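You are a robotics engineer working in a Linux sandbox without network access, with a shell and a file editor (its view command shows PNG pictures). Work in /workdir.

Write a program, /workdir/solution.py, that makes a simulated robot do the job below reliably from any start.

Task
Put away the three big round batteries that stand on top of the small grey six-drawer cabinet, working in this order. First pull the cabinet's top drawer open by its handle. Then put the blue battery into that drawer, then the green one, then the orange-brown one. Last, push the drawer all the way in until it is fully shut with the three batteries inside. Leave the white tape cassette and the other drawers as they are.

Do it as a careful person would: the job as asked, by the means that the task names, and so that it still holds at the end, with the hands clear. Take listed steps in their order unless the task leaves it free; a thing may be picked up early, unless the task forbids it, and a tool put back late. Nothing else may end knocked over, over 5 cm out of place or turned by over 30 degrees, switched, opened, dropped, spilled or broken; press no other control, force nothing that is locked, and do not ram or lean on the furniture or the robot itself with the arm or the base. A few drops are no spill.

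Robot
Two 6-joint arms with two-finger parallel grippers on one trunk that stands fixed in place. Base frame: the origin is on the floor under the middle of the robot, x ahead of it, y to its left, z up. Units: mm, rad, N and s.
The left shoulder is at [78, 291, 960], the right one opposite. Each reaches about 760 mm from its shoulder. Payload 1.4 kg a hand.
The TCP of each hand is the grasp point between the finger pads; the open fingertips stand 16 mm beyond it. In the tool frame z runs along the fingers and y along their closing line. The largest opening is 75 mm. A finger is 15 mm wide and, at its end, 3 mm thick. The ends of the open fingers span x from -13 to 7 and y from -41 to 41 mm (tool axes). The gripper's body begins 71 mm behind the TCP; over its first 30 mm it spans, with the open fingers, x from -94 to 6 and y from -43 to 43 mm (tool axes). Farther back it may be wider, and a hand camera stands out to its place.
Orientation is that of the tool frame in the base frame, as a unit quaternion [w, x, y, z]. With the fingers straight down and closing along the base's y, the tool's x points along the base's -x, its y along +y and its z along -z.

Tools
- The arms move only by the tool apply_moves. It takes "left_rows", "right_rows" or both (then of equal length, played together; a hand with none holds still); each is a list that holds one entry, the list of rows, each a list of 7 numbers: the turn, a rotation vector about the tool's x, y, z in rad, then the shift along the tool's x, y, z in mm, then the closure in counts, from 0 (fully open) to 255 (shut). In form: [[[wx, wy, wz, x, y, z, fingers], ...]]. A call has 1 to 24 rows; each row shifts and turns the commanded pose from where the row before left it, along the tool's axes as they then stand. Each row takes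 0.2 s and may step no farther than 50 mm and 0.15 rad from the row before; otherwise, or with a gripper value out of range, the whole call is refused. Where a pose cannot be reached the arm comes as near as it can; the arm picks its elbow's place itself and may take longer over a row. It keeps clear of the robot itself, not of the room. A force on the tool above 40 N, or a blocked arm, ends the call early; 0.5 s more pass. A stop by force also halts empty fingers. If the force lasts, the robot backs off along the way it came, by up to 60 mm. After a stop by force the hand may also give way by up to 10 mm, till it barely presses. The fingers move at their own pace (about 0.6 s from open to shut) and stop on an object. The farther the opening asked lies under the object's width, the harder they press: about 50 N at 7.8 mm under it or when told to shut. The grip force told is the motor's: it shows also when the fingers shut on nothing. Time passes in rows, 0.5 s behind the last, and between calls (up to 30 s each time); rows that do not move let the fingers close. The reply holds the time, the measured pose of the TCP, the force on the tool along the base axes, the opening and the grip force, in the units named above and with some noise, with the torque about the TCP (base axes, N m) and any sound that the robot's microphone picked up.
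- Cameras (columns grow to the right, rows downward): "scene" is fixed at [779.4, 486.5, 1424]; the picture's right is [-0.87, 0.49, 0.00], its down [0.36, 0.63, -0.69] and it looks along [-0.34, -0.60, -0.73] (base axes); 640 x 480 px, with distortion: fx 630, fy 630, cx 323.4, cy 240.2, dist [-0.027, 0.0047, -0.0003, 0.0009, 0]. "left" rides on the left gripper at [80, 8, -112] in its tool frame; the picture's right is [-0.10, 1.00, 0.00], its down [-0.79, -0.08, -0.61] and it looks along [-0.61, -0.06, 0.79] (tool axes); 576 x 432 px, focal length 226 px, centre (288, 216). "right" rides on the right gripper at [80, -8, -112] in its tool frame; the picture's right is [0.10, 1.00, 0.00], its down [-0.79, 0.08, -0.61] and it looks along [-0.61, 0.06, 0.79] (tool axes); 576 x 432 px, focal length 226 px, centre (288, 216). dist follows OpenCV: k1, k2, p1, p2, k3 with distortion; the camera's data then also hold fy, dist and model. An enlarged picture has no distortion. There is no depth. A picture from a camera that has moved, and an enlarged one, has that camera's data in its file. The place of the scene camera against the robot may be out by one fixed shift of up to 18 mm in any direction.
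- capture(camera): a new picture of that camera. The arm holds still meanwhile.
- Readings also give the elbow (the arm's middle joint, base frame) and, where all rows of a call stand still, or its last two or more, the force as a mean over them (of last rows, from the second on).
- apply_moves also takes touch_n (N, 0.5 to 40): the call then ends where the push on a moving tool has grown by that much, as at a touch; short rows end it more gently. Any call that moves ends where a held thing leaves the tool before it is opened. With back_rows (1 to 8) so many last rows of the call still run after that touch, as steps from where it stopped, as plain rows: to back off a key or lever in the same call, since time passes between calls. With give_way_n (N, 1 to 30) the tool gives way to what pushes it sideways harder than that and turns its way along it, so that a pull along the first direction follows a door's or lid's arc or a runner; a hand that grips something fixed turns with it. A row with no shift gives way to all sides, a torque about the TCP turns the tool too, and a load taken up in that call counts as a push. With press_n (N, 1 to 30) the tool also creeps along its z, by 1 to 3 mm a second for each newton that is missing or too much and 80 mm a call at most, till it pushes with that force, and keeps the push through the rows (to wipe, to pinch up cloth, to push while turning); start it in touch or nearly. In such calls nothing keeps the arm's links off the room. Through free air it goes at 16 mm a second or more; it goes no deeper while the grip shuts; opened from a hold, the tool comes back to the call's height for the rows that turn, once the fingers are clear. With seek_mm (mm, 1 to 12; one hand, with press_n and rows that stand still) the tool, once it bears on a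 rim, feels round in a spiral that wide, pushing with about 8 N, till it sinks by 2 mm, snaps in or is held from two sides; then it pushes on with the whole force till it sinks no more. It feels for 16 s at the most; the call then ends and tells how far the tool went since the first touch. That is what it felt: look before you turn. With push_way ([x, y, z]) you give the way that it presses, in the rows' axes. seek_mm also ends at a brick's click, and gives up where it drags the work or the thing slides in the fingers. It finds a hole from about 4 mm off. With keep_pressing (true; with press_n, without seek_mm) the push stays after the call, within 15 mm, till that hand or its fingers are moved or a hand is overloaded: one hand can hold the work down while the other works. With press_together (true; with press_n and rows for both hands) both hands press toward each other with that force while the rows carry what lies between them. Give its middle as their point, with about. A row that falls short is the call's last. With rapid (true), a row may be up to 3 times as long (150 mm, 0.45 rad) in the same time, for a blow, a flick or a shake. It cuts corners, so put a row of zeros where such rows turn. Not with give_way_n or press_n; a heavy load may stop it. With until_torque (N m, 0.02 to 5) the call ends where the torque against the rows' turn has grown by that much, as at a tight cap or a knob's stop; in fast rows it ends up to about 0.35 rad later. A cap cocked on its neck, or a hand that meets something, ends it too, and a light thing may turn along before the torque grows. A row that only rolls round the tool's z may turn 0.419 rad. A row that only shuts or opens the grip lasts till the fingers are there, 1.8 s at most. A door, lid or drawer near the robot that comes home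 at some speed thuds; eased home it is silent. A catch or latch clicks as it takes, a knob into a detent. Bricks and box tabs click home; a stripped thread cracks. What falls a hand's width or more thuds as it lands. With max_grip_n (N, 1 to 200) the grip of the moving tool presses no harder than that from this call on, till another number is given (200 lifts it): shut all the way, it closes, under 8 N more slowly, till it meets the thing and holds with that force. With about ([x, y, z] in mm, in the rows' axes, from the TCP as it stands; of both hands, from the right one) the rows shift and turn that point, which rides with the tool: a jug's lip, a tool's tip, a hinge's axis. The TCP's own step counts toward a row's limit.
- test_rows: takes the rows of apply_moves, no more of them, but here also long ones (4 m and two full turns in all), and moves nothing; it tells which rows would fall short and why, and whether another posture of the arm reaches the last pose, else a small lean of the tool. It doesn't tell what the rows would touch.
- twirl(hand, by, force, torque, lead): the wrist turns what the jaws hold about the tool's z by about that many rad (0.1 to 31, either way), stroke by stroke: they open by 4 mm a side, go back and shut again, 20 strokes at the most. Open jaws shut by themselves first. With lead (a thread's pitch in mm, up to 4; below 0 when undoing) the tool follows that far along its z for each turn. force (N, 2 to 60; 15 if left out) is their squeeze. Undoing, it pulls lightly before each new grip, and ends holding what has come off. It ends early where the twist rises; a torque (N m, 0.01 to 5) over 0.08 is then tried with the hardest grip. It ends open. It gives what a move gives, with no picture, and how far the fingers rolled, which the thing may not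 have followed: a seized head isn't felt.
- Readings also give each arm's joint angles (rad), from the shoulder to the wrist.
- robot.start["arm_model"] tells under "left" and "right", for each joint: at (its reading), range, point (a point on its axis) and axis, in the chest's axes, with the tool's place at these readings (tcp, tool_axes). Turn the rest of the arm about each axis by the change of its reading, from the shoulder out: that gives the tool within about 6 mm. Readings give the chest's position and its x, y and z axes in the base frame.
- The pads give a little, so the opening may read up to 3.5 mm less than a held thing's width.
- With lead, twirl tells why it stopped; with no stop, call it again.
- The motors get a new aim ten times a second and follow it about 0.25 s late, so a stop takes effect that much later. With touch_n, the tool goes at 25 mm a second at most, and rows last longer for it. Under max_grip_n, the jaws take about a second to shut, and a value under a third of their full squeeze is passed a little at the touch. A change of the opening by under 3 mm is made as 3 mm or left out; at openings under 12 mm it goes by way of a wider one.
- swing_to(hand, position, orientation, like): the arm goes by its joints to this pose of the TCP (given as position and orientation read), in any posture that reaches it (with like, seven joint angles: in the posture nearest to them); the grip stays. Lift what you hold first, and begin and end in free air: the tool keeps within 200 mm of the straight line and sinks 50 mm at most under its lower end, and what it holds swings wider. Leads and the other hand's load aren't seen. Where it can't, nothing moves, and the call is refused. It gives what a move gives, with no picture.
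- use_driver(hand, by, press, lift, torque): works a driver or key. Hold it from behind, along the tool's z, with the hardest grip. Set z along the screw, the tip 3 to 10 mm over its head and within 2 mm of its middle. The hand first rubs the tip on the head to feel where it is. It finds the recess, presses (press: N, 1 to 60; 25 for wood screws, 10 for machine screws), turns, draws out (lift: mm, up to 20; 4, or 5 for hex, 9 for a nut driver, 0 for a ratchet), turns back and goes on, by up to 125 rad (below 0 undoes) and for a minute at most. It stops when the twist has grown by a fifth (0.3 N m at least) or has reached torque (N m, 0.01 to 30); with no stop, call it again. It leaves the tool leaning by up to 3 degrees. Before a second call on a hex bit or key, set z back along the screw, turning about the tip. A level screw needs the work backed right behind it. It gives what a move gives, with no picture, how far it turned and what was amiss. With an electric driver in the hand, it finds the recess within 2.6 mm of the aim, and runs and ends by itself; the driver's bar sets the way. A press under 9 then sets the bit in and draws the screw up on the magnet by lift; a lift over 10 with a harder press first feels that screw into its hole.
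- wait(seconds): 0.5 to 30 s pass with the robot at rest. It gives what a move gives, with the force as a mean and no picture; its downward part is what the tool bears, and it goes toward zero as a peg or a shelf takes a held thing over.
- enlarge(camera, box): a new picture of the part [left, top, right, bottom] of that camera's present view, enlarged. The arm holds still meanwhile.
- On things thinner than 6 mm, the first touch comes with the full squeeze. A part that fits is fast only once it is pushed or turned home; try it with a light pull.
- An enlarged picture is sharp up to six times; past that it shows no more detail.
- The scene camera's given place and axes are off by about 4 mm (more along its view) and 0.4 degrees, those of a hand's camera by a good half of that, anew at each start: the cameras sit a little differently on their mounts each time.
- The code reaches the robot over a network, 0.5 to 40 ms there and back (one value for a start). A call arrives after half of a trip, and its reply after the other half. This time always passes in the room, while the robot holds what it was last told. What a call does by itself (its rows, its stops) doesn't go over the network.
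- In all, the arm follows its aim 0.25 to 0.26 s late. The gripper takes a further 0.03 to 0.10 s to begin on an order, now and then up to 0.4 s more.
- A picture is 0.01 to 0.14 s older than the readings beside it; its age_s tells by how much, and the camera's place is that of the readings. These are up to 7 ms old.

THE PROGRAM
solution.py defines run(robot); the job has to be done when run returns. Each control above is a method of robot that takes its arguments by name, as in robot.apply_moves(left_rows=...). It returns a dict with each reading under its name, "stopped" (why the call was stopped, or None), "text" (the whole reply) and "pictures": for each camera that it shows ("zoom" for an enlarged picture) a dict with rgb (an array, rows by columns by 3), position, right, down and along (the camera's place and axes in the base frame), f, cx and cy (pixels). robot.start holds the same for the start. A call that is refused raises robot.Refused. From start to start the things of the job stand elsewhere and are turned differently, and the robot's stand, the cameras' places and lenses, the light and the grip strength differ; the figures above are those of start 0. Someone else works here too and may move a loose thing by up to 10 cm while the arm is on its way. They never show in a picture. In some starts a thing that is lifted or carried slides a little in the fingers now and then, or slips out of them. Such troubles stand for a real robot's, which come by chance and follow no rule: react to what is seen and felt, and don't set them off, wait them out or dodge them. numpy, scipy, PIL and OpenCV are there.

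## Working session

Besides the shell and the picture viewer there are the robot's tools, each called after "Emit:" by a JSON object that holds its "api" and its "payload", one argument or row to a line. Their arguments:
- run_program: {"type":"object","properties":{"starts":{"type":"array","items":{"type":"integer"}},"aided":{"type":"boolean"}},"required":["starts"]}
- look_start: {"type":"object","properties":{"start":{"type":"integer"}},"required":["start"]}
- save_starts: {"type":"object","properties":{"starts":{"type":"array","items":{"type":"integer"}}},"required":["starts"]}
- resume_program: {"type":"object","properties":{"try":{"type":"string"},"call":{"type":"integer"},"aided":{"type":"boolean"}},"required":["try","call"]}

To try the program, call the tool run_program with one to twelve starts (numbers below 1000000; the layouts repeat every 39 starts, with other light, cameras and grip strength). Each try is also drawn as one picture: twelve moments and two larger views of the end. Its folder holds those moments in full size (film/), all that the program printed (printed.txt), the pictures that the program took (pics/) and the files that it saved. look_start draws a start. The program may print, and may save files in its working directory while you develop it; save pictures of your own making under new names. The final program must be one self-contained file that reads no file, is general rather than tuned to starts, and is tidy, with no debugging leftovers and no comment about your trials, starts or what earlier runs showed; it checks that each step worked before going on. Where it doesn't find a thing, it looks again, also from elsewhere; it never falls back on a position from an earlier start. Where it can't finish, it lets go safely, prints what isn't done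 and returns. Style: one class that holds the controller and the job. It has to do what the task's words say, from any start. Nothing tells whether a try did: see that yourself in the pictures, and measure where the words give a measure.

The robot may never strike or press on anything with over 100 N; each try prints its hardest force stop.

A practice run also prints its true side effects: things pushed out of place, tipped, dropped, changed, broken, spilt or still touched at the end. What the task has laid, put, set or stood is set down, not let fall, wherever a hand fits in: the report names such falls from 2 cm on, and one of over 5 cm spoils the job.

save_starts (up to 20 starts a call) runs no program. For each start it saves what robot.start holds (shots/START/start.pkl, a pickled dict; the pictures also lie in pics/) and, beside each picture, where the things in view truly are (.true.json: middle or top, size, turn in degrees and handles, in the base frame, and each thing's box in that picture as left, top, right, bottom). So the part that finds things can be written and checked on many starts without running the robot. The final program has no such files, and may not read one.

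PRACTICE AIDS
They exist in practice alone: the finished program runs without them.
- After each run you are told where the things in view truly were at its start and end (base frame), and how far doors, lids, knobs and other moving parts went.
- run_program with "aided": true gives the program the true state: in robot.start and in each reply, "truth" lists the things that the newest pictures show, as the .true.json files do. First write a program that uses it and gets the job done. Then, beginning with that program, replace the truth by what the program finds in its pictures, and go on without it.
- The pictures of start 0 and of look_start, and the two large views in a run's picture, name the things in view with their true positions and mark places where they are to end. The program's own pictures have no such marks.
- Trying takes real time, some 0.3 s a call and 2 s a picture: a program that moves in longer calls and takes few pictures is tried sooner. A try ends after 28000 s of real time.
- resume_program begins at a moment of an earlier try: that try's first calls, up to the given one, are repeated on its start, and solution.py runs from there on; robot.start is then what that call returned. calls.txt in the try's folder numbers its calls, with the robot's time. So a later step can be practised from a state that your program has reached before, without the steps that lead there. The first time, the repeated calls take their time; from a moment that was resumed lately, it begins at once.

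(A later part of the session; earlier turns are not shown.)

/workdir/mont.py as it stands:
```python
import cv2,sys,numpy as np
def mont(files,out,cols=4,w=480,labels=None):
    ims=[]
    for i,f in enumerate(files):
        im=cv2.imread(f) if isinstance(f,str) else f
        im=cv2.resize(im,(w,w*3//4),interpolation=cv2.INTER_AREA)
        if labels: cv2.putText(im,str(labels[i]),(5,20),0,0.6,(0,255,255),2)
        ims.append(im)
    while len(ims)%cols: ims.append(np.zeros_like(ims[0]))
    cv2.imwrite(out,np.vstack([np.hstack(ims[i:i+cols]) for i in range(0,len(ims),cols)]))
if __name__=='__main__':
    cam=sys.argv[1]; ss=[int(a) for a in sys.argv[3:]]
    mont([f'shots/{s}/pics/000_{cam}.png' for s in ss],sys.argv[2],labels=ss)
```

```bash
cd /workdir; cat src/h_job.py; cat devwrap.py build.sh tr.sh
```

```text
    # -------------------------------------------------------------- the job

    def lookout(self, hand, heading, target):
        """A high pose, with the elbow not behind the shoulder, from which a hand's camera
        looks at a point; all in the base frame."""
        spot = self.shoulder[hand] + turn_about(Z, heading) @ [self.LOOKOUT_REACH, 0, -40]
        out = target - spot
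        tilt = np.arctan2(np.hypot(*out[:2]) + 120, 50 - out[2]) - np.radians(16)
        twist = (np.arctan2(out[1], out[0]) - heading + np.pi) % (2 * np.pi) - np.pi
        return pose(spot, aim(heading + np.clip(twist, -0.9, 0.9), np.clip(tilt, 0.1, 0.6)))

    def travel(self, hand, goal):
        """Move high over everything, and nearer the cabinet where the robot is in its own way."""
        here = self.true_pose(hand)
        ways = [[goal], *([nudged(halfway(here, goal), by * X), goal] for by in (60, 130)),
                *([nudged(here, by * X), nudged(goal, by * X), goal] for by in (60, 130))]
        self.move(hand, next((way for way in ways if self.can_pass(hand, way)), [goal]))

    def park(self, hand, x=120.0, aside=290.0):
        """Raise an empty hand and take it back to where it overlooks the cabinet from its own side."""
        for forward in (0, 60, 140):
            height = self.true_pose(hand)[2, 3] - TOP
            if height < 115:
                self.shift(hand, [forward, 0, 145 - height], 30)
        self.opening[hand] = FULL_OPENING
        across = (aside if hand == "left" else -aside) - self.shoulder_at(hand)[1]
        heading = self.state[2] + np.arcsin(np.clip(across / self.LOOKOUT_REACH, -0.75, 0.75))
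        goal = self.true_pose(hand, self.lookout(hand, heading, carry(self.cabinet(), [x, 0, TOP])))
        if np.abs(difference(goal, self.true_pose(hand)) / np.repeat([25, 0.08], 3)).max() > 1:
            self.travel(hand, goal)

    def find_cabinet(self):
        """Find the cabinet, and with it how far the cameras and the hands are from where they are read."""
        near = batteries_spot([make_view(self.robot.start["pictures"][name], name) for name in ("scene", *HANDS)])
        for swing, bearing in ((0, 0), (0.25, 0.6), (-0.25, -0.6), (0, 0)):
            target = turn_about(Z, bearing) @ [680, 0, TOP] if near is None else near
            for hand in HANDS:
                self.opening[hand] = FULL_OPENING
                out = target - self.shoulder[hand]
                self.play(hand, [self.lookout(hand, np.arctan2(out[1], out[0]) + swing, target)], 45)
            self.state, self.covariance = np.zeros(len(self.SIGMAS)), np.diag(self.SIGMAS ** 2)
            views = [self.picture(name, None if near is None else near, 800) for name in ("scene", *HANDS)]
            near = batteries_spot(views)
            if near is not None and self.agree_on_cabinet(views, near):
                return
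        raise RuntimeError("the cabinet was not found")

    def agree_on_cabinet(self, views, near):
        """Take the guess of the cabinet's place that the pictures bear out best; two must show it clearly."""
        best = (0, None, None)
        for view in views:
            for camera in cabinet_guesses(view, near, 0.007 if view["name"] == "scene" else 0.05)[:2]:
                axes = view["camera"][:3, :3] @ camera[:3, :3].T
                heading = np.arctan2(axes[1, 0], axes[0, 0])
                self.state, self.covariance = np.zeros(len(self.SIGMAS)), np.diag(self.SIGMAS ** 2)
                self.state[:3] = *(view["camera"][:3, 3] - turn_about(Z, heading) @ camera[:3, 3])[:2], heading
                supports = [self.calibrate(view, camera)]
                if supports[0]:
                    supports += [self.calibrate(other) for other in views if other is not view]
                if sum(support > 60 for support in supports) >= 2 and sum(supports) > best[0]:
                    best = sum(supports), self.state, self.covariance
            if best[0] > 270:
                break
        if best[0]:
            _, self.state, self.covariance = best
        return bool(best[0])

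    def take_handle(self, hand, roll, lean):
        """Shut the fingers on the handle's bar. Returns whether they have it."""
        grip = self.handle_pose(self.slide, roll, lean)
        above, clear, before = self.handle_approach(grip)
        self.opening[hand] = 40.0 if self.slide < 60 else 32.0
        self.travel(hand, above)
        self.look(hand)
        self.move(hand, [clear, before], 30)
        self.look(hand)
        self.settle(hand, before, 3.0, 2)
        self.shift(hand, grip[:3, 3] - self.true_pose(hand)[:3, 3], 12)
        if self.settle(hand, grip, 3.0, 3) < 11 and abs(self.grip(hand, 0) - BAR) < 4:
            return True
        self.leave_handle(hand)
        return False

    def slide_in_hand(self, hand):
        tool = self.true_pose(hand)
        return -HANDLE_OUT - carry(tool, 2 * Z)[0]

    def leave_handle(self, hand):
        """Stop pulling or pushing, let go, and draw the fingers out upward."""
        lead = difference(self.command[hand], self.read_pose(hand))
        self.play(hand, [nudged(self.command[hand], -0.7 * lead[:3], -0.7 * lead[3:])])
        self.grip(hand, 36.0 if self.slide_in_hand(hand) < 60 else 30.0)
        above, clear, before = self.handle_approach(self.true_pose(hand))
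        for corner, step in ((before, 14), (nudged(clear, 5 * Z), 20), (above, 30)):
            self.shift(hand, corner[:3, 3] - self.true_pose(hand)[:3, 3], step)

    def survey(self, x=120.0, aside=290.0):
        """Look at the cabinet with both hands out of the way. Returns the pictures."""
        for hand in HANDS:
            self.park(hand, x, aside)
        return self.look_round()

    def open_drawer(self):
        self.note_things(self.survey())
        for _ in range(4):
            slides = np.r_[self.slide, np.arange(self.WIDE_OPEN + 10, max(self.slide, 85), -10)[::-1]]
            plan = self.plan_handle(slides)
            if plan is None or plan[3] < 3:
                break
            hand, roll, lean, count = plan
            wanted, felt = slides[count - 2], None
            if self.take_handle(hand, roll, lean):
                pull = self.as_read(hand, np.array([self.handle_pose(slide, roll, lean)
                                                    for slide in np.linspace(self.slide, wanted, 25)]))
                self.play(hand, pull[1:5], 5)
                self.play(hand, pull[5:], 13)
                self.slide = max(self.slide_in_hand(hand), 0)
                felt = self.slide if abs(self.width(hand) - BAR) < 4 else None
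                self.leave_handle(hand)
            seen = self.measure_slide(self.survey(-self.slide / 3))
            self.slide = felt if felt is not None and abs((seen or 0) - felt) > 10 else seen or 0.0
            print(f"The drawer is {self.slide:.0f} mm open.")
            if self.slide > wanted - 45:
                return
        if self.slide < 120:
            raise RuntimeError("the drawer could not be opened")

    def find_cell(self, name):
        """Look for a battery, and again from other places if it isn't seen."""
        for x, aside in ((120, 290), (-self.slide / 2, 290), (120, 200), (0, 200)):
            if name in self.note_things(self.survey(x, aside)):
                return self.cells[name]
        raise RuntimeError(f"the {name} battery is nowhere to be seen")

    def close_look(self, hand, name, doubt=5.0):
        """Correct the hand's place by how its camera sees a battery. Returns whether that is about where it was."""
        cell = self.cells[name]
        view = self.picture(hand, cell[:3, 3], 110 + 4 * doubt)
        camera = self.camera_of(view)
        freedoms = np.diag([doubt] * 3 + [0, 0, 0.3])[[0, 1, 2] if is_standing(cell) else [0, 1, 2, 5]]
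        for blob in colour_blobs(view, COLOURS[name], self.grey[hand])[:3]:
            fit = fit_cell(view, camera, blob, cell, freedoms, self.slide)
            error = cell[:3, 3] - fit[:3, 3]
            if overlap(view, camera, blob, fit, self.slide) > 0.8 and np.linalg.norm(error) < 3.2 * doubt:
                self.state[self.PARTS[hand]][6:9] += self.cabinet()[:3, :3] @ error
                self.cells[name] = nudged(fit, error)
                return True
        return False

    def hover(self, name, plan):
        """Bring the hand over a battery, following it if it has been moved. Returns the plan as it then stands."""
        hand = plan[0]
        for _ in range(3):
            hover = self.hover_over(hand, plan[1])
            self.opening[hand] = plan[3]
            self.travel(hand, nudged(hover, max(min(self.true_pose(hand)[2, 3], TOP + 160) - hover[2, 3], 0) * Z))
            self.move(hand, [hover])
            views = [self.look(hand), self.look("scene", np.array([DEPTH / 2, 0, TOP]), 600)]
            self.grey[hand] = grey_of(views[0], self.camera_of(views[0]))
            if name not in self.note_things(views) or in_drawer(self.cells[name]):
                return None
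            seen = self.close_look(hand, name)
            plan = self.plan_pick(name, [hand])
            if plan is None:
                return None
            change = difference(self.hover_over(hand, plan[1]), self.true_pose(hand))
            if seen and np.linalg.norm(change[:3]) < 35 and np.linalg.norm(change[3:]) < 0.25:
                return plan
        return None

    def shut_on(self, hand, name, firm):
        """Shut the fingers on a battery, lightly if only their ends reach it. Returns whether they have it."""
        tool = self.true_pose(hand)
        wanted, held = width_across(tool, self.cells[name]), inverse(tool) @ self.cells[name]
        held[1, 3] = 0
        if not firm:
            self.grip(hand, wanted + 12)
        width = self.grip(hand, 0) if firm else self.grip(hand, wanted - 10, self.LIGHT_GRIP)
        if wanted - 8 < width < wanted + 4:
            self.holding, self.firm = (hand, held), firm
        else:
            self.grip(hand, FULL_OPENING)
        return bool(self.holding)

    def lower_by_sight(self, hand, name, grasp, outward):
        """With the arm kept straight, bring the hand down round a battery. Returns whether it got there."""
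        height = np.inf
        for attempt in range(14):
            if not self.close_look(hand, name, 16 if attempt == 0 else 8):
                return False
            miss = difference(grasp, self.true_pose(hand))
            aside, stuck, height = miss[:3] @ grasp[:3, 1], abs(miss[2] - height) < 0.7, miss[2]
            if max(abs(aside), abs(height)) < 1.5 + 0.2 * attempt:
                return True
            rise = np.clip(0.8 * height + 3 * stuck * np.sign(height), -12, 12) * (abs(height) > 1.5)
            self.shift(hand, aside * grasp[:3, 1] + rise * Z + 15 * outward, 4, 0.6 * miss[3:] * (height < -6))
        return False

    def pick_stretched(self, hand, name, grasp, firm):
        """Take a battery with a straight arm, whose readings are poor, and draw it back to where they are good."""
        calibration, outward = self.state.copy(), unit((grasp[:3, 3] - self.shoulder_at(hand)) * [1, 1, 0])
        self.move(hand, [self.hover_over(hand, grasp), nudged(grasp, 28 * Z - 15 * outward)], 15)
        self.shift(hand, 60 * outward)
        if self.lower_by_sight(hand, name, grasp, outward):
            self.shut_on(hand, name, firm)
        start = self.true_pose(hand)[2, 3]
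        for rise in (16, 8, 8, 8, 8):
            if self.true_pose(hand)[2, 3] < start + 7:
                self.shift(hand, rise * Z + 15 * outward, 5)
        self.shift(hand, 10 * Z - 28 * outward, 8)
        self.state = calibration

    def pick(self, name, plan):
        plan = self.hover(name, plan)
        if plan is None:
            return
        hand, grasp, bite, self.opening[hand] = plan
        if self.room(hand, grasp)[1] < self.LEAST_SLACK:
            self.pick_stretched(hand, name, grasp, bite >= self.FIRM_BITE)
            return
        self.move(hand, [self.hover_over(hand, grasp), nudged(grasp, 6 * Z)], 15)
        if self.close_look(hand, name):
            self.settle(hand, grasp)
            self.shut_on(hand, name, True)

    def still_held(self, hand, name):
        """Whether the battery is still in the fingers; notes how it sits in them now."""
        held = self.holding[1]
        if self.width(hand) < 2 * CELL_RADIUS - 8.5:
            self.holding = None
            return False
        view = self.picture(hand, carry(self.true_pose(hand), held[:3, 3]), 150)
        freedoms = np.diag([6, 1.5, 6, 0, 0.15, 0])[[0, 1, 2, 4]]
        for blob in colour_blobs(view, COLOURS[name], self.grey[hand])[:1]:
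            fit = fit_cell(view, self.mount[hand], blob, held, freedoms, None)
            if overlap(view, self.mount[hand], blob, fit, None) > 0.8:
                self.holding = hand, fit
        return True

    def plan_carry(self, hand, name, levels, rises):
        """Corners of a way to set the held battery down, or None."""
        tool, held = self.true_pose(hand), self.holding[1]
        balls = np.concatenate([gripper_balls(hand, self.width(hand)), cell_balls(held)])
        low = carry(tool, cell_balls(held)[:, :3])[:, 2].min() - TOP
        start = nudged(tool, -low * Z)
        for level in levels:
            plans = self.place_plans(hand, name, tool, tool @ held, self.release_opening(tool, tool @ held), level)
            for _, goal, cell in plans[:8]:
                way = self.route(hand, goal, balls, rises, rises[0] - 6, name, start)
                if way and self.can_pass(hand, [*way, way[-2]]):
                    return way, cell
        return None

    def set_down(self, hand, cell):
        """Lower the held battery onto the place of `cell` till it bears, and let go."""
        goal = cell @ inverse(self.holding[1])
        near = nudged(goal, 10 * Z)
        self.move(hand, [near], 15)
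        self.settle(hand, near, 3.0, 2)
        drop = self.true_pose(hand)[2, 3] - goal[2, 3] - 1
        for by in (drop, 4, 4, 4, 4, 4):
            before = self.true_pose(hand)[2, 3]
            self.shift(hand, -by * Z, 4)
            after = self.true_pose(hand)[2, 3]
            if by != drop and before - after < by / 2 and after < goal[2, 3] + 5:
                break
        tool = self.true_pose(hand)
        self.grip(hand, self.release_opening(tool, cell))
        self.holding = None

    def put(self, name, levels):
        """Carry the held battery to the first of these levels that it can be set down on with this grip."""
        hand, held = self.holding
        rises = (22, 40, 60, 82, 105)
        tool = self.true_pose(hand)
        low = carry(tool, cell_balls(held)[:, :3])[:, 2].min() - TOP
        lifted = nudged(tool, max(rises[0] - low, 0) * Z)
        self.move(hand, [lifted], 7)
        planned_for, cell = None, self.cells[name]
        for _ in range(4):
            if not self.still_held(hand, name):
                return
            held = self.holding[1]
            if planned_for is not None and np.abs(difference(held, planned_for) / np.repeat([5, 0.08], 3)).max() < 1:
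                break
            plan = self.plan_carry(hand, name, levels, rises)
            if plan is None:
                break
            (way, cell), planned_for = plan, held
            self.move(hand, way[:-1], 20)
            self.look(hand)
        self.set_down(hand, cell)
        self.cells[name] = cell

    def stow(self, name):
        for _ in range(10):
            try:
                if not self.holding:
                    if in_drawer(self.find_cell(name)):
                        print(f"The {name} battery is in the drawer.")
                        return
                    plan = self.plan_pick(name)
                    if plan is None:
                        raise RuntimeError(f"the {name} battery cannot be reached")
                    self.pick(name, plan)
                if self.holding:
                    self.put(name, (FLOOR, TOP) if self.firm else (TOP,))
            except InterruptedError as trouble:
                print(f"Trying again, because {trouble}.")
        raise RuntimeError(f"the {name} battery could not be put away")

    def shut_drawer(self):
        for _ in range(4):
            plan = self.plan_handle(np.linspace(self.slide, -10, 12))
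            if plan is None:
                break
            hand, roll, lean, _ = plan
            home = False
            if self.take_handle(hand, roll, lean):
                slides = np.r_[np.arange(self.slide, 30, -11), np.arange(min(self.slide, 30), -12, -4)]
                self.play(hand, self.as_read(hand, np.array([self.handle_pose(s, roll, lean) for s in slides])))
                for _ in range(6):
                    before = self.slide_in_hand(hand)
                    stopped = self.shift(hand, 8 * X, 4)
                    self.slide = max(self.slide_in_hand(hand), 0)
                    home = self.slide < 3 and (bool(stopped) or before - self.slide_in_hand(hand) < 2.5)
                    if home or stopped:
                        break
                self.leave_handle(hand)
            seen = self.measure_slide(self.survey())
            if home and seen is None:
                print("The drawer is shut.")
                return
            self.slide = seen or min(self.slide, PANEL)
        raise RuntimeError("the drawer could not be shut")

    def run(self):
        try:
            self.find_cabinet()
            self.open_drawer()
            self.steps.pop(0)
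            for name in COLOURS:
                self.stow(name)
                self.steps.pop(0)
            self.shut_drawer()
            self.steps.pop(0)
        except (RuntimeError, InterruptedError, self.robot.Refused) as trouble:
            print(f"Stopped, because {trouble}. Not done: {'; '.join(self.steps)}.")


def run(robot):
    BatteryJob(robot).run()


# ======== dev wrapper (never in the final program)
import pickle, time, traceback
np.set_printoptions(precision=1,suppress=True,linewidth=170)
class Spy:
    def __init__(s,robot):
        s.r=robot; s.start=robot.start; s.Refused=robot.Refused; s.log=[]; s.truth={}; s.n=0; s.f=open('trace.txt','w'); s.job=None; s.C=None; s.note(robot.start); s.tc=[]; s.moves=[]
    def p(s,*a): print(*a,file=s.f,flush=True)
    def note(s,r):
        t=r.get('truth') or []
        for x in t:
            if x['name']=='top manuals cabinet drawer':
                a=-np.array(x['axis']); a/=np.linalg.norm(a); o=np.array(x['handles'][0])+(40+x['now'])*a; o[2]=0
                if s.C is None: s.C=pose(o,turn(np.arctan2(a[1],a[0])*Z))
                s.truth['slide']=x['now']
        c=[x for x in t if x['name']=='d cell']
        if c and s.C is not None: s.truth['cells']=[(*carry(inverse(s.C),x['centre']).round().astype(int).tolist(),x['tilt']) for x in c]
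    def __getattr__(s,k):
        def call(**a):
            r=getattr(s.r,k)(**a); s.n+=1; old=str(s.truth); s.note(r); j=s.job
            import sys; f=sys._getframe(1); st=[]
            while f:
                if f.f_code.co_name not in('w','run','<listcomp>') and 'self' in f.f_locals and f.f_locals['self'] is j: st.append(f.f_code.co_name)
                f=f.f_back
            st='<'.join(x for x in st if x not in('play','picture'))
            if k=='apply_moves':
                h='left' if 'left_rows' in a else 'right'; q0=j.read_pose(h); j.reading=r; T=j.true_pose(h); c=j.command[h]; cs=[c]
                for w in a[h+'_rows'][0]: c=c@pose(w[3:6],turn(w[:3])); cs.append(c)
                s.moves.append(dict(n=s.n,h=h,st=st,before=q0,cmds=np.array(cs),read=j.read_pose(h),q=r[h+'_joint angles'],F=r[h+'_ft_force']))
                ex=[l for l in r['text'].split('\n') if not l.startswith(('left_','right_','chest','time')) and 'joints allow' not in l]
                s.p(s.n,r['time'],h[0],len(a[h+'_rows'][0]),st,T[:3,3],'F',np.round(r[h+'_ft_force']).astype(int),'w',r[h+'_width'],*ex)
            elif k=='test_rows' and 'every row' not in r['text']: s.p(s.n,'test',list(a)[0][0],r['text'][r['text'].find('(row'):][:50])
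            for c,p in (r.get('pictures') or {}).items():
                q=dict(p); q['rgb']=cv2.imencode('.webp',p['rgb'],[cv2.IMWRITE_WEBP_QUALITY,97])[1]
                s.log.append(dict(n=s.n,cam=a.get('camera',c),pic=q,st=st,truth=dict(s.truth),state=j.state.copy(),cov=j.covariance.copy(),slide=j.slide,cells=dict(j.cells),holding=j.holding,read={x:y for x,y in j.reading.items() if x not in('pictures','text','truth')}))
            if str(s.truth)!=old: s.p('   TRUTH',s.n,s.truth)
            return r
        return call
def run(robot):
    s=Spy(robot); j=s.job=BatteryJob(s); s.p('   TRUTH',s.truth)
    def wrap(name,fmt):
        if not hasattr(j,name): return
        g=getattr(j,name)
        def w(*a,**k):
            t=time.process_time(); r=g(*a,**k); o=fmt(r,*a)
            if o is not None: s.p('  >',name,o,f'{time.process_time()-t:.1f}s')
            return r
        setattr(j,name,w)
    def cs(c): return f"{(c[:3,3]-6.5*c[:3,2]*is_standing(c))}{'' if is_standing(c) else ' L'+str(round(np.degrees(np.arctan2(c[1,2],c[0,2]))))}"
    def ts(T): return f"{T[:3,3]} az {np.degrees(np.arctan2(-T[0,1],T[1,1])):.0f} tilt {np.degrees(np.arccos(-T[2,2])):.0f}"
    def cal(r,v,*a):
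        return f"{s.n} {v['name']} {r:.0f} "+(f"{j.state[j.PARTS[v['name']]][6:9]} {np.degrees(j.state[j.PARTS[v['name']]][:6])}" if v['name']!='scene' else '')
    wrap('calibrate',cal)
    wrap('find_cabinet',lambda r:f"{j.state[:2]} {np.degrees(j.state[2]):.1f} err {difference(j.cabinet(),s.C)[:2] if s.C is not None else ''}")
    wrap('note_things',lambda r,*a:' '.join(f"{n[0]}{'' if n in r else '?'}{cs(c)}" for n,c in j.cells.items())+f' cass {j.cassette}')
    wrap('close_look',lambda r,h,n,*a:f'{r} {ts(j.true_pose(h))} s {j.state[j.PARTS[h]][6:9]}')
    wrap('plan_pick',lambda r,*a:r and f'{r[0]} {ts(r[1])} bite {r[2]:.0f} open {r[3]:.0f} room {j.room(r[0],r[1])[1]:.0f}' or 'None')
    wrap('plan_handle',lambda r,sl:r and f'{r[0]} {np.degrees(r[1:3])} {sl[r[3]-1]}' or 'None')
    wrap('measure_slide',lambda r,*a:f'{r}')
    wrap('plan_carry',lambda r,*a:r and f'{ts(r[0][-1])} via {r[0][1][:3,3]} cell {cs(r[1])}' or 'None')
    wrap('still_held',lambda r,*a:f"{r} "+(f"{j.holding[1][:3,3]} tilt {np.degrees(np.arctan2(j.holding[1][0,2],-j.holding[1][2,2])):.1f}" if j.holding else ''))
    exec(DEV_HOOK,globals(),dict(j=j,s=s))
    try: j.run()
    except Exception: s.p(traceback.format_exc()); print(traceback.format_exc()[-600:])
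    finally: pickle.dump(dict(log=s.log,moves=s.moves,C=s.C,mount=j.mount,shoulder=j.shoulder),open('log.pkl','wb'))
DEV_HOOK=''
#!/bin/bash
# build.sh -> final solution.py ; build.sh dev [extra.py] -> with tracing wrapper (trace.txt, log.pkl in the run folder)
cd /workdir; cat src/[a-y]_*.py > solution.py
if [ "$1" = dev ]; then cat devwrap.py $2 >> solution.py; fi
python3 -m py_compile solution.py
#!/bin/bash
# tr.sh run from to : trace lines
sed -n "${2:-1},${3:-999}p" runs/$1/trace.txt | sed -e 's/np.float64//g; s/ hand out of reach, approached as far as the arm can//; s/<find_cell<stow//; s/<stow//; s/<survey//; s/  */ /g; s/ [0-9]*\.[0-9]s$//' | awk '/TRUTH/{k=$0; sub(/TRUTH [0-9]+/,"",k); sub(/.slide.: [-0-9.]+,/,"",k); if(k==p && !ENVIRON["ALL"])next; p=k}1' | cut -c1-${W:-190}
```

```bash
cd /workdir; W=170 ./tr.sh 022_start10 | sed -n 45,130p
```

```text
 > note_things b[123.5 -25.3 650.1] g[176.9 -97.4 650.1] o[ 52.8 34.8 650.1] cass [230.6 1.5 640. ]
 > plan_pick left [128.2 -26.4 675.4] az -13 tilt 66 bite 19 open 75 room 0
45 58.1 l 18 move<travel<hover<pick [106.6 -20.8 781.3] F [-7 3 1] w 74.8
46 59.6 l 5 move<hover<pick [105.8 -20.1 741.4] F [-6 3 3] w 74.8
 > calibrate 47 left 41 [ 2.9 3. -1.2] [-0. 0.3 0.3 2.1 -2.1 -0.6]
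 > calibrate 48 scene 153
 > note_things b[125. -23.8 651.3] g[179.1 -97.5 650.5] o?[ 52.8 34.8 650.1] cass [230.4 0.2 640. ]
 > close_look True [108.6 -21.3 737.1] az -13 tilt 66 s [ 5.7 2.3 -2.9]
 > plan_pick left [126.6 -24.4 673.4] az -19 tilt 63 bite 16 open 75 room 0
50 62.6 l 7 move<pick_stretched<pick [112.4 -18.3 700.9] F [-7 2 3] w 74.8
51 67.5 l 22 shift<pick_stretched<pick [135.6 -28.4 681.8] F [-18 8 6] w 74.8
 > close_look True [125. -26.3 684.6] az -18 tilt 61 s [-4.9 4.3 -0.1]
53 68.5 l 6 shift<lower_by_sight<pick_stretched<pick [112.6 -20.2 657.2] F [-19 8 8] w 74.8 stops so far: 1, the hardest at 40 N stopped in row 3 (left hand): the force o
 > close_look True [113.8 -19.6 658.5] az -19 tilt 57 s [-3.7 5. 1.2]
55 71.9 l 14 shift<lower_by_sight<pick_stretched<pick [121.3 -23.1 677. ] F [-1 1 -1] w 74.8 stops so far: 1, the hardest at 40 N
 > close_look False [121.3 -23.1 677. ] az -19 tilt 58 s [-3.7 5. 1.2]
57 73.9 l 7 shift<pick_stretched<pick [133.2 -28.7 714. ] F [-7 3 4] w 74.8 stops so far: 1, the hardest at 40 N
58 79.0 l 23 shift<pick_stretched<pick [ 96.7 -11. 688.8] F [ 7 -3 -4] w 74.8 stops so far: 1, the hardest at 40 N
 TRUTH 58 {'slide': 245.8, 'cells': [(125, -24, 650, 0), (178, -97, 650, 0), (53, 36, 650, 0)]}
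59 80.8 l 6 shift<park [110.3 -15.3 771.6] F [ 5 -2 -2] w 74.8 stops so far: 1, the hardest at 40 N
61 85.1 l 19 move<travel<park [-170.2 286.5 908.7] F [ 0 0 -2] w 74.8 stops so far: 1, the hardest at 40 N
 > calibrate 62 scene 154
 > calibrate 63 left 129 [ 3.5 2.6 -0.9] [-0.1 0.4 0.1 2.2 -2.2 -0.6]
 > calibrate 64 right 130 [-0.5 -6.3 1.7] [ 0.2 0.1 0.3 1.5 0.5 -1.9]
 > note_things b[123.8 -24.9 650.1] g[176.7 -97.5 650.1] o[ 51.2 38. 649.9] cass [229.6 0.4 640. ]
 > plan_pick left [124.6 -25.1 672.1] az -16 tilt 63 bite 15 open 75 room 0
66 91.0 l 17 move<travel<hover<pick [105.3 -20.2 788.1] F [-8 5 2] w 74.8 stops so far: 1, the hardest at 40 N
67 92.6 l 5 move<hover<pick [106. -19.5 740.8] F [-6 3 2] w 74.8 stops so far: 1, the hardest at 40 N
 > calibrate 68 left 40 [ 3.5 2.1 -0.8] [-0.1 0.4 0.1 2.2 -2.1 -0.7]
 > calibrate 69 scene 154
 > note_things b[126.7 -23.8 650.7] g[180.8 -97.4 650.3] o?[ 51.2 38. 649.9] cass [230.3 0.6 640. ]
 > close_look True [109.2 -21.4 738.9] az -16 tilt 64 s [ 6.7 0.9 -3. ]
 > plan_pick left [127.1 -23.9 676. ] az -10 tilt 66 bite 15 open 75 room 0
71 95.6 l 7 move<pick_stretched<pick [116.9 -20.5 711.1] F [-7 3 3] w 74.8 stops so far: 1, the hardest at 40 N
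72 100.5 l 22 shift<pick_stretched<pick [141.7 -29.9 689.8] F [-17 9 6] w 74.8 stops so far: 1, the hardest at 40 N
 > close_look True [132.3 -25.8 692.4] az -10 tilt 65 s [-2.8 5. -0.4]
74 102.5 l 7 shift<lower_by_sight<pick_stretched<pick [127.2 -22.6 669.1] F [-2 1 -3] w 74.8 stops so far: 1, the hardest at 40 N
 > close_look False [127.2 -22.6 669.1] az -10 tilt 64 s [-2.8 5. -0.4]
76 104.5 l 7 shift<pick_stretched<pick [142. -29.7 711.1] F [ 0 -1 0] w 74.8 stops so far: 1, the hardest at 40 N
77 109.6 l 23 shift<pick_stretched<pick [113.9 -15.9 709.9] F [ 6 -3 -5] w 74.8 stops so far: 1, the hardest at 40 N
78 111.2 l 5 shift<park [125.3 -21.1 769.4] F [ 6 -3 -3] w 74.8 stops so far: 1, the hardest at 40 N
80 115.7 l 20 move<travel<park [-172. 286.7 908.6] F [ 0 -1 -2] w 74.8 stops so far: 1, the hardest at 40 N
 > calibrate 81 scene 153
 > calibrate 82 left 124 [ 3.6 2.7 -1.5] [-0.1 0.4 -0.1 2.3 -2.2 -0.7]
 > calibrate 83 right 133 [-0.4 -6.2 1.8] [ 0.2 0.1 0.3 1.5 0.5 -1.9]
 > note_things b[123.6 -25.2 650.1] g[177.1 -96.9 650. ] o[ 51.6 34.9 650.1] cass [229. 0.9 640. ]
 > plan_pick left [128.2 -26.2 675.4] az -13 tilt 66 bite 19 open 75 room 0
85 122.0 l 18 move<travel<hover<pick [107. -21.4 787.7] F [-6 3 3] w 74.8 stops so far: 1, the hardest at 40 N
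86 123.6 l 5 move<hover<pick [108.6 -22.2 751.6] F [-6 3 2] w 74.8 stops so far: 1, the hardest at 40 N
 > calibrate 87 left 38 [ 3.5 2.7 -0.7] [-0.1 0.4 -0. 2.3 -2.2 -0.7]
 > calibrate 88 scene 153
 > note_things b[124.7 -24.6 650.1] g[179.8 -97.7 650.2] o?[ 51.6 34.9 650.1] cass [230.3 0.6 640. ]
 > close_look True [110.1 -23. 750. ] az -13 tilt 68 s [ 5.1 1.9 -3.2]
 > plan_pick left [125.9 -25. 672.2] az -19 tilt 63 bite 15 open 75 room 0
90 126.8 l 8 move<pick_stretched<pick [114. -20.3 708.1] F [-7 3 2] w 74.8 stops so far: 1, the hardest at 40 N
91 131.7 l 22 shift<pick_stretched<pick [136.3 -29.4 683.4] F [-18 8 5] w 74.8 stops so far: 1, the hardest at 40 N
 > close_look True [126.1 -27.8 685.3] az -18 tilt 61 s [-5.1 3.5 -1.2]
93 133.5 l 6 shift<lower_by_sight<pick_stretched<pick [121.4 -24. 660.4] F [-2 0 -4] w 74.8 stops so far: 1, the hardest at 40 N
 > close_look False [121.4 -24. 660.4] az -19 tilt 61 s [-5.1 3.5 -1.2]
95 135.5 l 7 shift<pick_stretched<pick [144.9 -34.9 726.9] F [-7 2 4] w 74.8 stops so far: 1, the hardest at 40 N
96 140.7 l 23 shift<pick_stretched<pick [109.4 -17.6 706.2] F [ 6 -3 -3] w 74.8 stops so far: 1, the hardest at 40 N
97 142.4 l 6 shift<park [122.9 -20.5 770.2] F [ 6 -2 -3] w 74.8 stops so far: 1, the hardest at 40 N
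99 146.9 l 20 move<travel<park [-174. 287.3 910.5] F [ 1 0 -2] w 74.8 stops so far: 1, the hardest at 40 N
 > calibrate 100 scene 152
 > calibrate 101 left 130 [ 2.9 2.6 -1.5] [-0.1 0.5 -0.2 2.4 -2.2 -0.7]
 > calibrate 102 right 129 [-0.5 -6.2 1.8] [ 0.2 0.1 0.3 1.5 0.5 -1.9]
 > note_things b[123.7 -25.2 650.1] g[177. -97.5 650.1] o[ 51.3 35.1 650.1] cass [229. 0.9 640. ]
 > plan_pick left [128.2 -26.2 675.4] az -13 tilt 66 bite 19 open 75 room 0
104 153.1 l 18 move<travel<hover<pick [105.8 -20.3 787. ] F [-6 3 3] w 74.8 stops so far: 1, the hardest at 40 N
105 154.6 l 5 move<hover<pick [105.3 -20. 747.9] F [-7 4 3] w 74.8 stops so far: 1, the hardest at 40 N
 > calibrate 106 left 38 [ 2.9 2.5 -0.8] [-0.1 0.4 -0.1 2.3 -2.2 -0.7]
 > calibrate 107 scene 154
 > note_things b[125.3 -24.3 650.5] g[179.2 -97.1 650.4] o?[ 51.3 35.1 650.1] cass [230. 0.8 640. ]
 > close_look True [107.6 -20.8 746.8] az -13 tilt 67 s [ 5.2 1.7 -2.8]
 > plan_pick left [126.1 -24.6 672.6] az -19 tilt 63 bite 15 open 75 room 0
109 157.9 l 8 move<pick_stretched<pick [113.5 -19.5 708.8] F [-7 3 4] w 74.8 stops so far: 1, the hardest at 40 N
110 162.9 l 22 shift<pick_stretched<pick [144.5 -32.9 702.5] F [-16 8 6] w 74.8 stops so far: 1, the hardest at 40 N
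 > close_look True [134.6 -30.8 705.1] az -19 tilt 64 s [-4.6 3.8 -0.2]
112 164.9 l 7 shift<lower_by_sight<pick_stretched<pick [123.4 -23. 670.8] F [-10 5 3] w 74.8 stops so far: 1, the hardest at 40 N
 > close_look True [122.9 -23. 670.9] az -19 tilt 60 s [-5.1 3.8 -0.1]
114 166.2 l 4 shift<lower_by_sight<pick_stretched<pick [127.7 -25.6 679.5] F [-1 0 -2] w 74.8 stops so far: 1, the hardest at 40 N
 > close_look True [135.6 -29.1 699.9] az -19 tilt 62 s [ 2.8 0.2 20.2]
116 168.2 l 7 shift<lower_by_sight<pick_stretched<pick [133.8 -27.1 687. ] F [-2 1 -3] w 74.8 stops so far: 1, the hardest at 40 N
 > close_look True [136.6 -28.4 682.1] az -19 tilt 62 s [ 5.6 -1. 15.3]
118 169.8 l 5 shift<lower_by_sight<pick_stretched<pick [134.7 -27.5 673.7] F [-1 0 -1] w 74.8 stops so far: 1, the hardest at 40 N
 > close_look True [125.7 -23.1 657.7] az -19 tilt 63 s [-3.4 3.3 -0.7]
```

```bash
cd /workdir; cat m1.py m2.py chk.py; ls runs | tail -8
```

```text
from dbg import *
import sys
L=load(sys.argv[1]); j=L['j']; a,b=int(sys.argv[2]),int(sys.argv[3])
np.set_printoptions(precision=0,suppress=True,linewidth=200)
for m in L['moves']:
    if a<=m['n']<=b:
        h=m['h']; qc,sc,_=arm_posture(L['shoulder'][h],m['cmds'][-1]); q=np.delete(m['q'],2); q[4]-=np.pi/2; q*=[-1,1,1,1,-1,-1] if h=="left" else 1
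        qr,sr,_=arm_posture(L['shoulder'][h],m['read'])
        print(m['n'],h[0],len(m['cmds'])-1,m['st'][:14].ljust(14),'cmd',m['cmds'][-1][:3,3],f'{FULL_STRETCH-sc:.1f}','read-cmd',m['read'][:3,3]-m['cmds'][-1][:3,3],'q',1000*q,'dq',1000*(q-qc))
from dbg import *
import sys
L=load(sys.argv[1]); j=L['j']; name=sys.argv[2]; ims=[]
for n in map(int,sys.argv[3:]):
    v,e=entry(L,n); cam=j.camera_of(v); im=v['rgb'][...,::-1].copy(); im[~v['free']]//=2
    c=j.cells[name]; dots(im,project(v,cam,band_points(c,cam[:3,3])),(0,0,255),2)
    im=draw(v,cam,j.slide,im,(0,255,255))
    for b in colour_blobs(v,COLOURS[name],grey_of(v,cam))[:2]: cv2.polylines(im,[b.astype(np.int32)],True,(255,255,255),1)
    cv2.putText(im,str(n),(5,25),0,0.8,(0,255,0),2); ims.append(cv2.resize(im,(480,360)))
while len(ims)%3: ims.append(ims[0]*0)
cv2.imwrite('v/m2.png',np.vstack([np.hstack(ims[i:i+3]) for i in range(0,len(ims),3)]))
import sys,glob,re,numpy as np
for d in sorted(glob.glob(f'runs/{sys.argv[1]}*'),key=lambda p:int(p.split('start')[1].split('_')[0])):
    T=open(d+'/trace.txt').read().split('\n'); o=[]; last=None; sl=0; first=None; picks=[]; weak=0; fmax=0
    for l in T:
        if 'TRUTH' in l:
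            t=eval(l[l.index('{'):]); c=t.get('cells'); sl=t.get('slide',0)
            if c:
                first=first or c
                if last and len(c)==len(last)==3:
                    for k,(a,b) in enumerate(zip(last,c)):
                        if abs(b[3]-a[3])>8: o.append(f'{l.split()[1]}:{"bgo"[k]} tilt {b}')
                        elif np.abs(np.subtract(a,b)[:3]).max()>8 and not re.search('put|set_down|shut_dr|shift<pick_str',prev): o.append(f'{l.split()[1]}:{"bgo"[k]} moved {a[:3]}->{b[:3]}')
                last=c
            continue
        if l[:1].isdigit():
            prev=l; m=re.search(r' w [\d.]+ (.*)',l)
            if m and m.group(1).strip() not in('heard: click',): o.append(l.split()[0]+':'+l.split()[4][:18]+' '+re.sub(r'.* hand out of reach.*?\(','',m.group(1))[:70])
            m=re.search(r'F \[(.*?)\]',l)
            if m: fmax=max(fmax,np.linalg.norm([float(x) for x in m.group(1).split()]))
            if 'grip<shut_on' in l and float(l.split(' w ')[1].split()[0])<40: picks.append(pp+':'+l.split(' w ')[1].split()[0])
        if '> plan_pick' in l:
            m=re.search(r'(\w)\w+ \[.*az (\S+) tilt (\S+) bite (\S+) open (\d+) room (\S+)',l); pp=f'{m[1]}{m[3]}'+('' if m[4]=='16' else f'b{m[4]}')+('' if m[5]=='75' else 'n')+('S' if float(m[6])<5 else '') if m else None
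        if '> calibrate' in l and l.split()[4]=='0' and int(l.split()[2])>5: weak+=1
        if re.search(r'> (close_look|still_held) False|> (plan_\w+) None|Traceback',l): o.append(prev.split()[0]+':'+' '.join(l.split()[1:3]))
        if '> measure_slide' in l and (abs(float(l.split()[2].replace('None','0'))-sl)>3): o.append(f'slide {l.split()[2]} vs {sl}')
    ok=last and len(last)==3 and all(c[2]<560 and c[2]>525 for c in last) and sl<1
    print(d[5:],'OK' if ok else f'?? {sl} {last}',picks,f'weak{weak} F{fmax:.0f}',*o[:12],sep=' | ')
018_start11
019_start16
020_start1
021_start11
022_start1
022_start10
022_start11
022_start16
```

```bash
cd /workdir; python3 m1.py 022_start10 46 58; python3 m1.py 022_start10 71 77;  python3 m1.py 022_start10 109 125; python3 m2.py 022_start10 blue 49 52 54 56 73 75; grep -n "^53 " runs/022_start10/trace.txt
```

```text
46 l 5 move<hover<pic cmd [682.   5. 748.] 45.8 read-cmd [-0.  1.  2.] q [-482. 1325. 1087. -450. -192.  -93.] dq [ 2. -8. -2. 18. -0. -1.]
50 l 7 move<pick_stre cmd [685.  11. 709.] 33.9 read-cmd [ 1. -1.  5.] q [-450. 1435.  977. -417.  -75.  -40.] dq [ -3.  -9.   8. -11.  -9.  -1.]
51 l 22 shift<pick_str cmd [719.  -4. 709.] -2.0 read-cmd [ -9.   4. -14.] q [-449. 1728.  389.  -79.  -73.  -40.] dq [ -3. -56. 149. -62.  -8.  -1.]
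53 l 6 shift<lower_by cmd [720.  -2. 700.] -2.0 read-cmd [-22.   8. -33.] q [-447. 1761.  386.  -49.  -68.  -40.] dq [ -7. -50. 146.  18. -12.  -3.]
55 l 14 shift<lower_by cmd [704.   2. 679.] -2.0 read-cmd [ 1. -0.  7.] q [-447. 1813.  218.   47.  -68.  -37.] dq [  0.   5. -22.  -4.   1.   4.]
57 l 7 shift<pick_str cmd [707.   1. 695.] -2.0 read-cmd [ 9. -4. 28.] q [-447. 1693.  353.  -16.  -68.  -37.] dq [  0. -83. 113. -99.   1.   4.]
58 l 23 shift<pick_str cmd [682.  12. 705.] 27.4 read-cmd [-1.  1. -8.] q [-447. 1468.  888. -257.  -70.  -35.] dq [  1.  20.  -7. -13.  -0.   6.]
71 l 7 move<pick_stre cmd [686.  13. 712.] 35.8 read-cmd [ 4. -4. 13.] q [-485. 1436.  991. -494. -246. -113.] dq [ -3. -12.   1. -24.  -3.   0.]
72 l 22 shift<pick_str cmd [721.  -3. 712.] -2.0 read-cmd [-6.  3. -9.] q [-480. 1742.  380. -140. -244. -112.] dq [ -2. -54. 140. -72.  -4.  -0.]
74 l 7 shift<lower_by cmd [720.  -2. 700.] -2.0 read-cmd [-10.   4. -20.] q [-478. 1861.  223.  -93. -242. -112.] dq [ -1.  36. -17.  16.  -4.   0.]
76 l 7 shift<pick_str cmd [724.  -3. 716.] -2.0 read-cmd [ 1. -1.  6.] q [-478. 1792.  241. -101. -242. -113.] dq [ -2.  -1.   1. -24.  -4.  -1.]
77 l 23 shift<pick_str cmd [698.   8. 726.] 27.5 read-cmd [-2.  1. -5.] q [-478. 1475.  902. -421. -242. -113.] dq [  1.   9.   6. -16.  -2.   0.]
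109 l 8 move<pick_stre cmd [686.  12. 709.] 33.8 read-cmd [ 2. -2. 14.] q [-447. 1415. 1005. -449.  -66.  -38.] dq [ -2. -29.  37. -45.  -5.  -1.]
110 l 22 shift<pick_str cmd [719.  -4. 709.] -2.0 read-cmd [-0. -0.  8.] q [-445. 1705.  389. -106.  -66.  -38.] dq [ -1. -79. 149. -91.  -6.  -2.]
112 l 7 shift<lower_by cmd [717.   1. 697.] -2.0 read-cmd [ -9.   3. -15.] q [-440. 1772.  344.  -70.  -56.  -37.] dq [ -2. -33. 104. -41.  -4.  -4.]
114 l 4 shift<lower_by cmd [717.   0. 698.] -2.0 read-cmd [-5.  1. -7.] q [-440. 1815.  244.  -38.  -56.  -37.] dq [ -2.  13.   4. -12.  -4.  -4.]
116 l 7 shift<lower_by cmd [716.   2. 686.] -2.0 read-cmd [-5.  1. -8.] q [-438. 1855.  220.  -66.  -56.  -37.] dq [ -1.  24. -20.   1.  -3.  -6.]
118 l 5 shift<lower_by cmd [715.   3. 679.] -2.0 read-cmd [-6.  1. -9.] q [-438. 1855.  262. -113.  -56.  -37.] dq [ -1.   7.  22. -23.  -1.  -7.]
120 l 7 shift<lower_by cmd [717.   0. 691.] -2.0 read-cmd [ 9. -5. 28.] q [-440. 1758.  318. -145.  -57.  -37.] dq [ -1. -66.  78. -79.  -1.  -6.]
122 l 7 shift<pick_str cmd [721.  -1. 707.] -2.0 read-cmd [ -8.   3. -18.] q [-440. 1806.  265.  -51.  -57.  -35.] dq [ -1.  14.  25. -17.  -1.  -4.]
123 l 5 shift<pick_str cmd [722.  -2. 715.] -2.0 read-cmd [ 3. -2. 13.] q [-440. 1740.  286.  -58.  -56.  -33.] dq [ -1. -36.  46. -40.   0.  -2.]
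124 l 23 shift<pick_str cmd [697.  10. 725.] 27.4 read-cmd [-2.  1. -6.] q [-440. 1457.  904. -363.  -56.  -33.] dq [ -0.   9.   9. -18.   1.  -2.]
125 l 6 shift<park<sur cmd [697.  10. 785.] 35.6 read-cmd [-0.  0. -1.] q [-440. 1279. 1011. -309.  -56.  -33.] dq [ -0.  -1.  23. -40.   1.  -2.]
59:53 68.5 l 6 shift<lower_by_sight<pick_stretched<pick<stow [112.6 -20.2 657.2] F [-19   8   8] w 74.8 stops so far: 1, the hardest at 40 N stopped in row 3 (left hand): the force on the tool passed its limit at 40 N (the readings are from after the stop); the commanded pose is now the measured oneTraceback (most recent call last):
  File "/workdir/m2.py", line 5, in <module>
    v,e=entry(L,n); cam=j.camera_of(v); im=v['rgb'][...,::-1].copy(); im[~v['free']]//=2
                        ~~~~~~~~~~~^^^
  File "/tmp/all.py", line 776, in camera_of
    return self.true_pose(view["name"], view["camera"] @ inverse(mount), state) @ mount
           ~~~~~~~~~~~~~~^^^^^^^^^^^^^^^^^^^^^^^^^^^^^^^^^^^^^^^^^^^^^^^^^^^^^^
  File "/tmp/all.py", line 660, in true_pose
    return inverse(self.cabinet(state)) @ nudged(read, *self.reading_error(hand, read, state))
                                                        ~~~~~~~~~~~~~~~~~~^^^^^^^^^^^^^^^^^^^
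  File "/tmp/all.py", line 654, in reading_error
    shift = twist[..., :3] - self.first_twists[hand][:3] @ offsets[:6] + offsets[6:9]
                             ^^^^^^^^^^^^^^^^^
AttributeError: 'BatteryJob' object has no attribute 'first_twists'
```

View /workdir/v/m2.png

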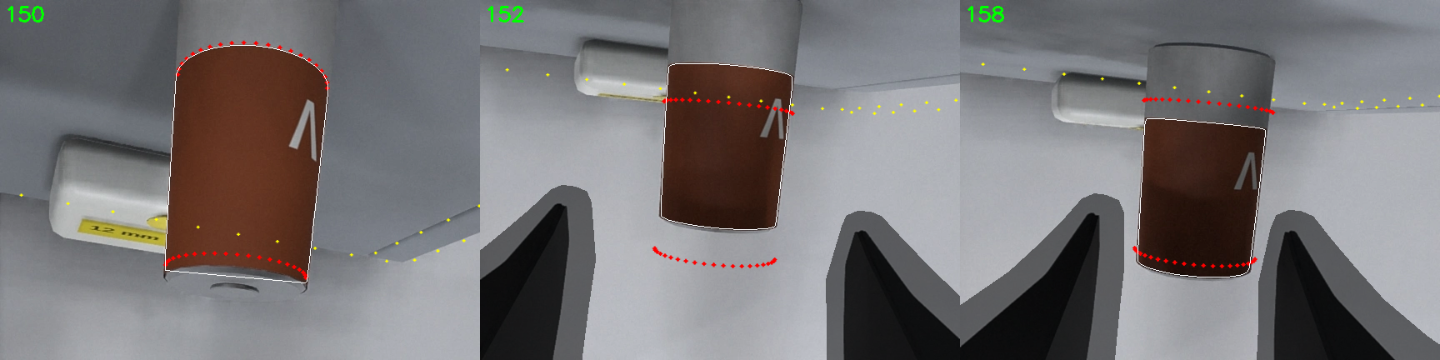

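```bash
cd /workdir; cat dbg.py | head -60; cat x1.py; cat m3.py; grep -n "test\|short" runs/022_start11/trace.txt | head -20
```

```text
import glob,pickle,json,time,sys
from mont import mont
_s=''.join(open(_f).read() for _f in sorted(glob.glob('/workdir/src/[a-y]_*.py'))); open('/tmp/all.py','w').write(_s); exec(compile(_s,'/tmp/all.py','exec'))
np.set_printoptions(precision=1,suppress=True,linewidth=170)
def true_cab(truth):
    t=[t for t in truth if t['name'].startswith('top man')][0]; a=-np.array(t['axis']); a/=np.linalg.norm(a)
    o=np.array(t['handles'][0])+(40+t['now'])*a; o[2]=0
    return pose(o,turn(np.arctan2(a[1],a[0])*Z))
def shot(s):
    return pickle.load(open(f'/workdir/shots/{s}/start.pkl','rb')),json.load(open(f'/workdir/shots/{s}/pics/000_scene.true.json'))['things']
def draw(view,cam,slide=0,im=None,col=(0,0,255)):
    im=view['rgb'][...,::-1].copy() if im is None else im
    m,h,s=edge_pieces(cam[:3,3],slide)[:3]
    for u in project(view,cam,m):
        if np.isfinite(u).all() and abs(u).max()<2000: cv2.circle(im,(round(u[0]*16),round(u[1]*16)),20,col,-1,cv2.LINE_AA,4)
    return im
def rpose(r,h):
    q=r[h+'_orientation']; return pose(r[h+'_position'],Rotation.from_quat([*q[1:],q[0]]).as_matrix())
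def dd(a,b):
    d=difference(a,b); d[3:]=np.degrees(d[3:]); return d
def load(run):
    L=pickle.load(open(f'/workdir/runs/{run}/log.pkl','rb'))
    j=BatteryJob.__new__(BatteryJob); j.mount=L['mount']; j.shoulder=L['shoulder']; L['j']=j
    return L
def entry(L,n):
    e=[e for e in L['log'] if e['n']==n][0]; j=L['j']; p=dict(e['pic']); p['rgb']=cv2.imdecode(p['rgb'],1)
    v=make_view(p,e['cam']); j.state=e['state'].copy(); j.covariance=e['cov'].copy(); j.slide=e['slide']; j.cells=dict(e['cells']); j.reading=e['read']; j.holding=e['holding']
    if e['cam']!='scene': hide_gripper(v,j.mount[e['cam']],j.width(e['cam']))
    return v,e
def dots(im,px,col=(0,0,255),r=1.2):
    for u in px:
        if np.isfinite(u).all() and abs(u).max()<2000: cv2.circle(im,(round(u[0]*16),round(u[1]*16)),int(r*16),col,-1,cv2.LINE_AA,4)
    return im
import pickle,time
def run(robot):
    t=robot.start['time']
    for r_,n_ in (('016_start10',104),('016_start16',162),('016_start1',50),('016_start11',151)):
        L=pickle.load(open(f'/workdir/runs/{r_}/log.pkl','rb')); m=[m for m in L['moves'] if m['n']==n_]
        if m and np.abs(m[0]['read'][:3,3]-robot.start['right_position']).max()<1: break
    else: raise SystemExit('nope')
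    sh=L['shoulder']['right']; cmd=[m[0]['cmds'][-1]]; B=nudged(cmd[0],10*Z); out=[]
    def rows_of(path):
        rows=[]; c=cmd[0]
        for p in path:
            s=inverse(c)@p; rows.append([*rotvec_of(s[:3,:3]).tolist(),*s[:3,3].tolist(),0]); c=p
        return rows
    def go(path):
        r=robot.apply_moves(right_rows=[rows_of(path)]); cmd[0]=path[-1]
        sh_=[r[k] for k in r if 'reach' in k]
        if sh_:
            print('short',sh_[0][-60:],r['stopped']); w,x,y,z=r['right_orientation']; cmd[0]=pose(r['right_position'],Rotation.from_quat([x,y,z,w]).as_matrix())
    def film(tag):
        for k in range(3):
            w=robot.wait(seconds=0.8); r=robot.enlarge(camera='right',box=[160,30,420,225]); out.append((tag,r['pictures']['zoom'],w['right_joint angles']))
    def stretched(p,margin):
        for _ in range(8):
            e=FULL_STRETCH-margin-arm_posture(sh,p)[1]; w=p[:3,3]-sh; p=nudged(p,e*unit(w*[1,1,0]))
        return p
    last=1.8; go([stretched(nudged(cmd[0],z*Z),last) for z in (3,6,10)]); film(last)
    for mg in (0,-1,-2,-3):
        go([stretched(B,x) for x in np.linspace(last,mg,6)[1:]]); last=mg; film(mg)
    for k,far in enumerate((-12,-25)):
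        go([stretched(B,far)]); film(f'jump{far}')
    go([cmd[0]]*3); film('hold')
    pickle.dump((r_,n_,out),open('out.pkl','wb'))
from dbg import *
for f in sorted(glob.glob(f'runs/{sys.argv[1]}*/out.pkl')):
    run,n,out=pickle.load(open(f,'rb')); L=load(run); j=L['j']; v,e=entry(L,n+1); h=e['cam']; rows={}
    name=min(j.cells,key=lambda n:np.linalg.norm(j.cells[n][:3,3]-j.true_pose(h)[:3,3])); cell=j.cells[name]
    tc=min(e['truth']['cells'],key=lambda c:np.linalg.norm(np.array(c[:3])-cell[:3,3])); tc=np.array([tc[0],tc[1],656.7]); print(run,name,tc)
    for t,p,q in out:
        v=make_view(p,h); hide_gripper(v,j.mount[h],75); cam=j.camera_of(v)
        b=colour_blobs(v,COLOURS[name],grey_of(v))[0]
        f=fit_cell(v,cam,b,cell,np.diag([25,25,25,0,0,0])[:3],None)
        r=(v['camera']@inverse(j.mount[h])); T=nudged(j.true_pose(h,r),tc-f[:3,3]); tip=carry(T,16*Z)-tc
        rows.setdefault(t,[]).append((r[2,3],23.3-tip[2],tip@unit(T[:3,2]*[1,1,0]),q[3]*1000,FULL_STRETCH-arm_posture(j.shoulder[h],L['C']@T)[1]))
    np.set_printoptions(precision=0)
    for t,r in rows.items(): r=np.array(r); print(t,'read z',r[:,0],'below top',r[:,1],'bite',r[:,2],'J3',r[:,3],'true margin',r[:,4])
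17:13 test r (row 22: the arm would meet the robot's body; shor
18:15 test r (row 21: the arm would meet the robot's body; shor
19:17 test r (row 6: the arm would meet the robot's body; short
20:19 test l (row 20: the arm would meet the robot's body; shor
21:20 test r (row 21: the arm would meet the robot's body; shor
22:21 test l (row 21: the arm would meet the robot's body; shor
161:125 151.6 r 7 shift<lower_by_sight<pick_stretched<pick<stow [207.8  -9.8 704.6] F [0 0 0] w 75.0 right hand out of reach, approached as far as the arm can: row 2 (row 2: the arm is stretched; short by 4.0 mm and 0.0 rad)
167:131 158.8 r 5 shift<pick_stretched<pick<stow [211.1  -7.2 723. ] F [ 0 -1  2] w 75.0 right hand out of reach, approached as far as the arm can: row 1 (row 1: the arm is stretched; short by 4.0 mm and 0.0 rad)
188:150 189.5 r 7 shift<lower_by_sight<pick_stretched<pick<stow [216.6  -7.1 714.5] F [-5 -2  4] w 75.0 right hand out of reach, approached as far as the arm can: row 1 (row 1: the arm is stretched; short by 4.0 mm and 0.0 rad)
221:181 234.0 r 5 shift<pick_stretched<pick<stow [211.8  -7.7 710.2] F [ 0 -1  1] w 75.0 right hand out of reach, approached as far as the arm can: row 1 (row 1: the arm is stretched; short by 5.0 mm and 0.0 rad)
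```

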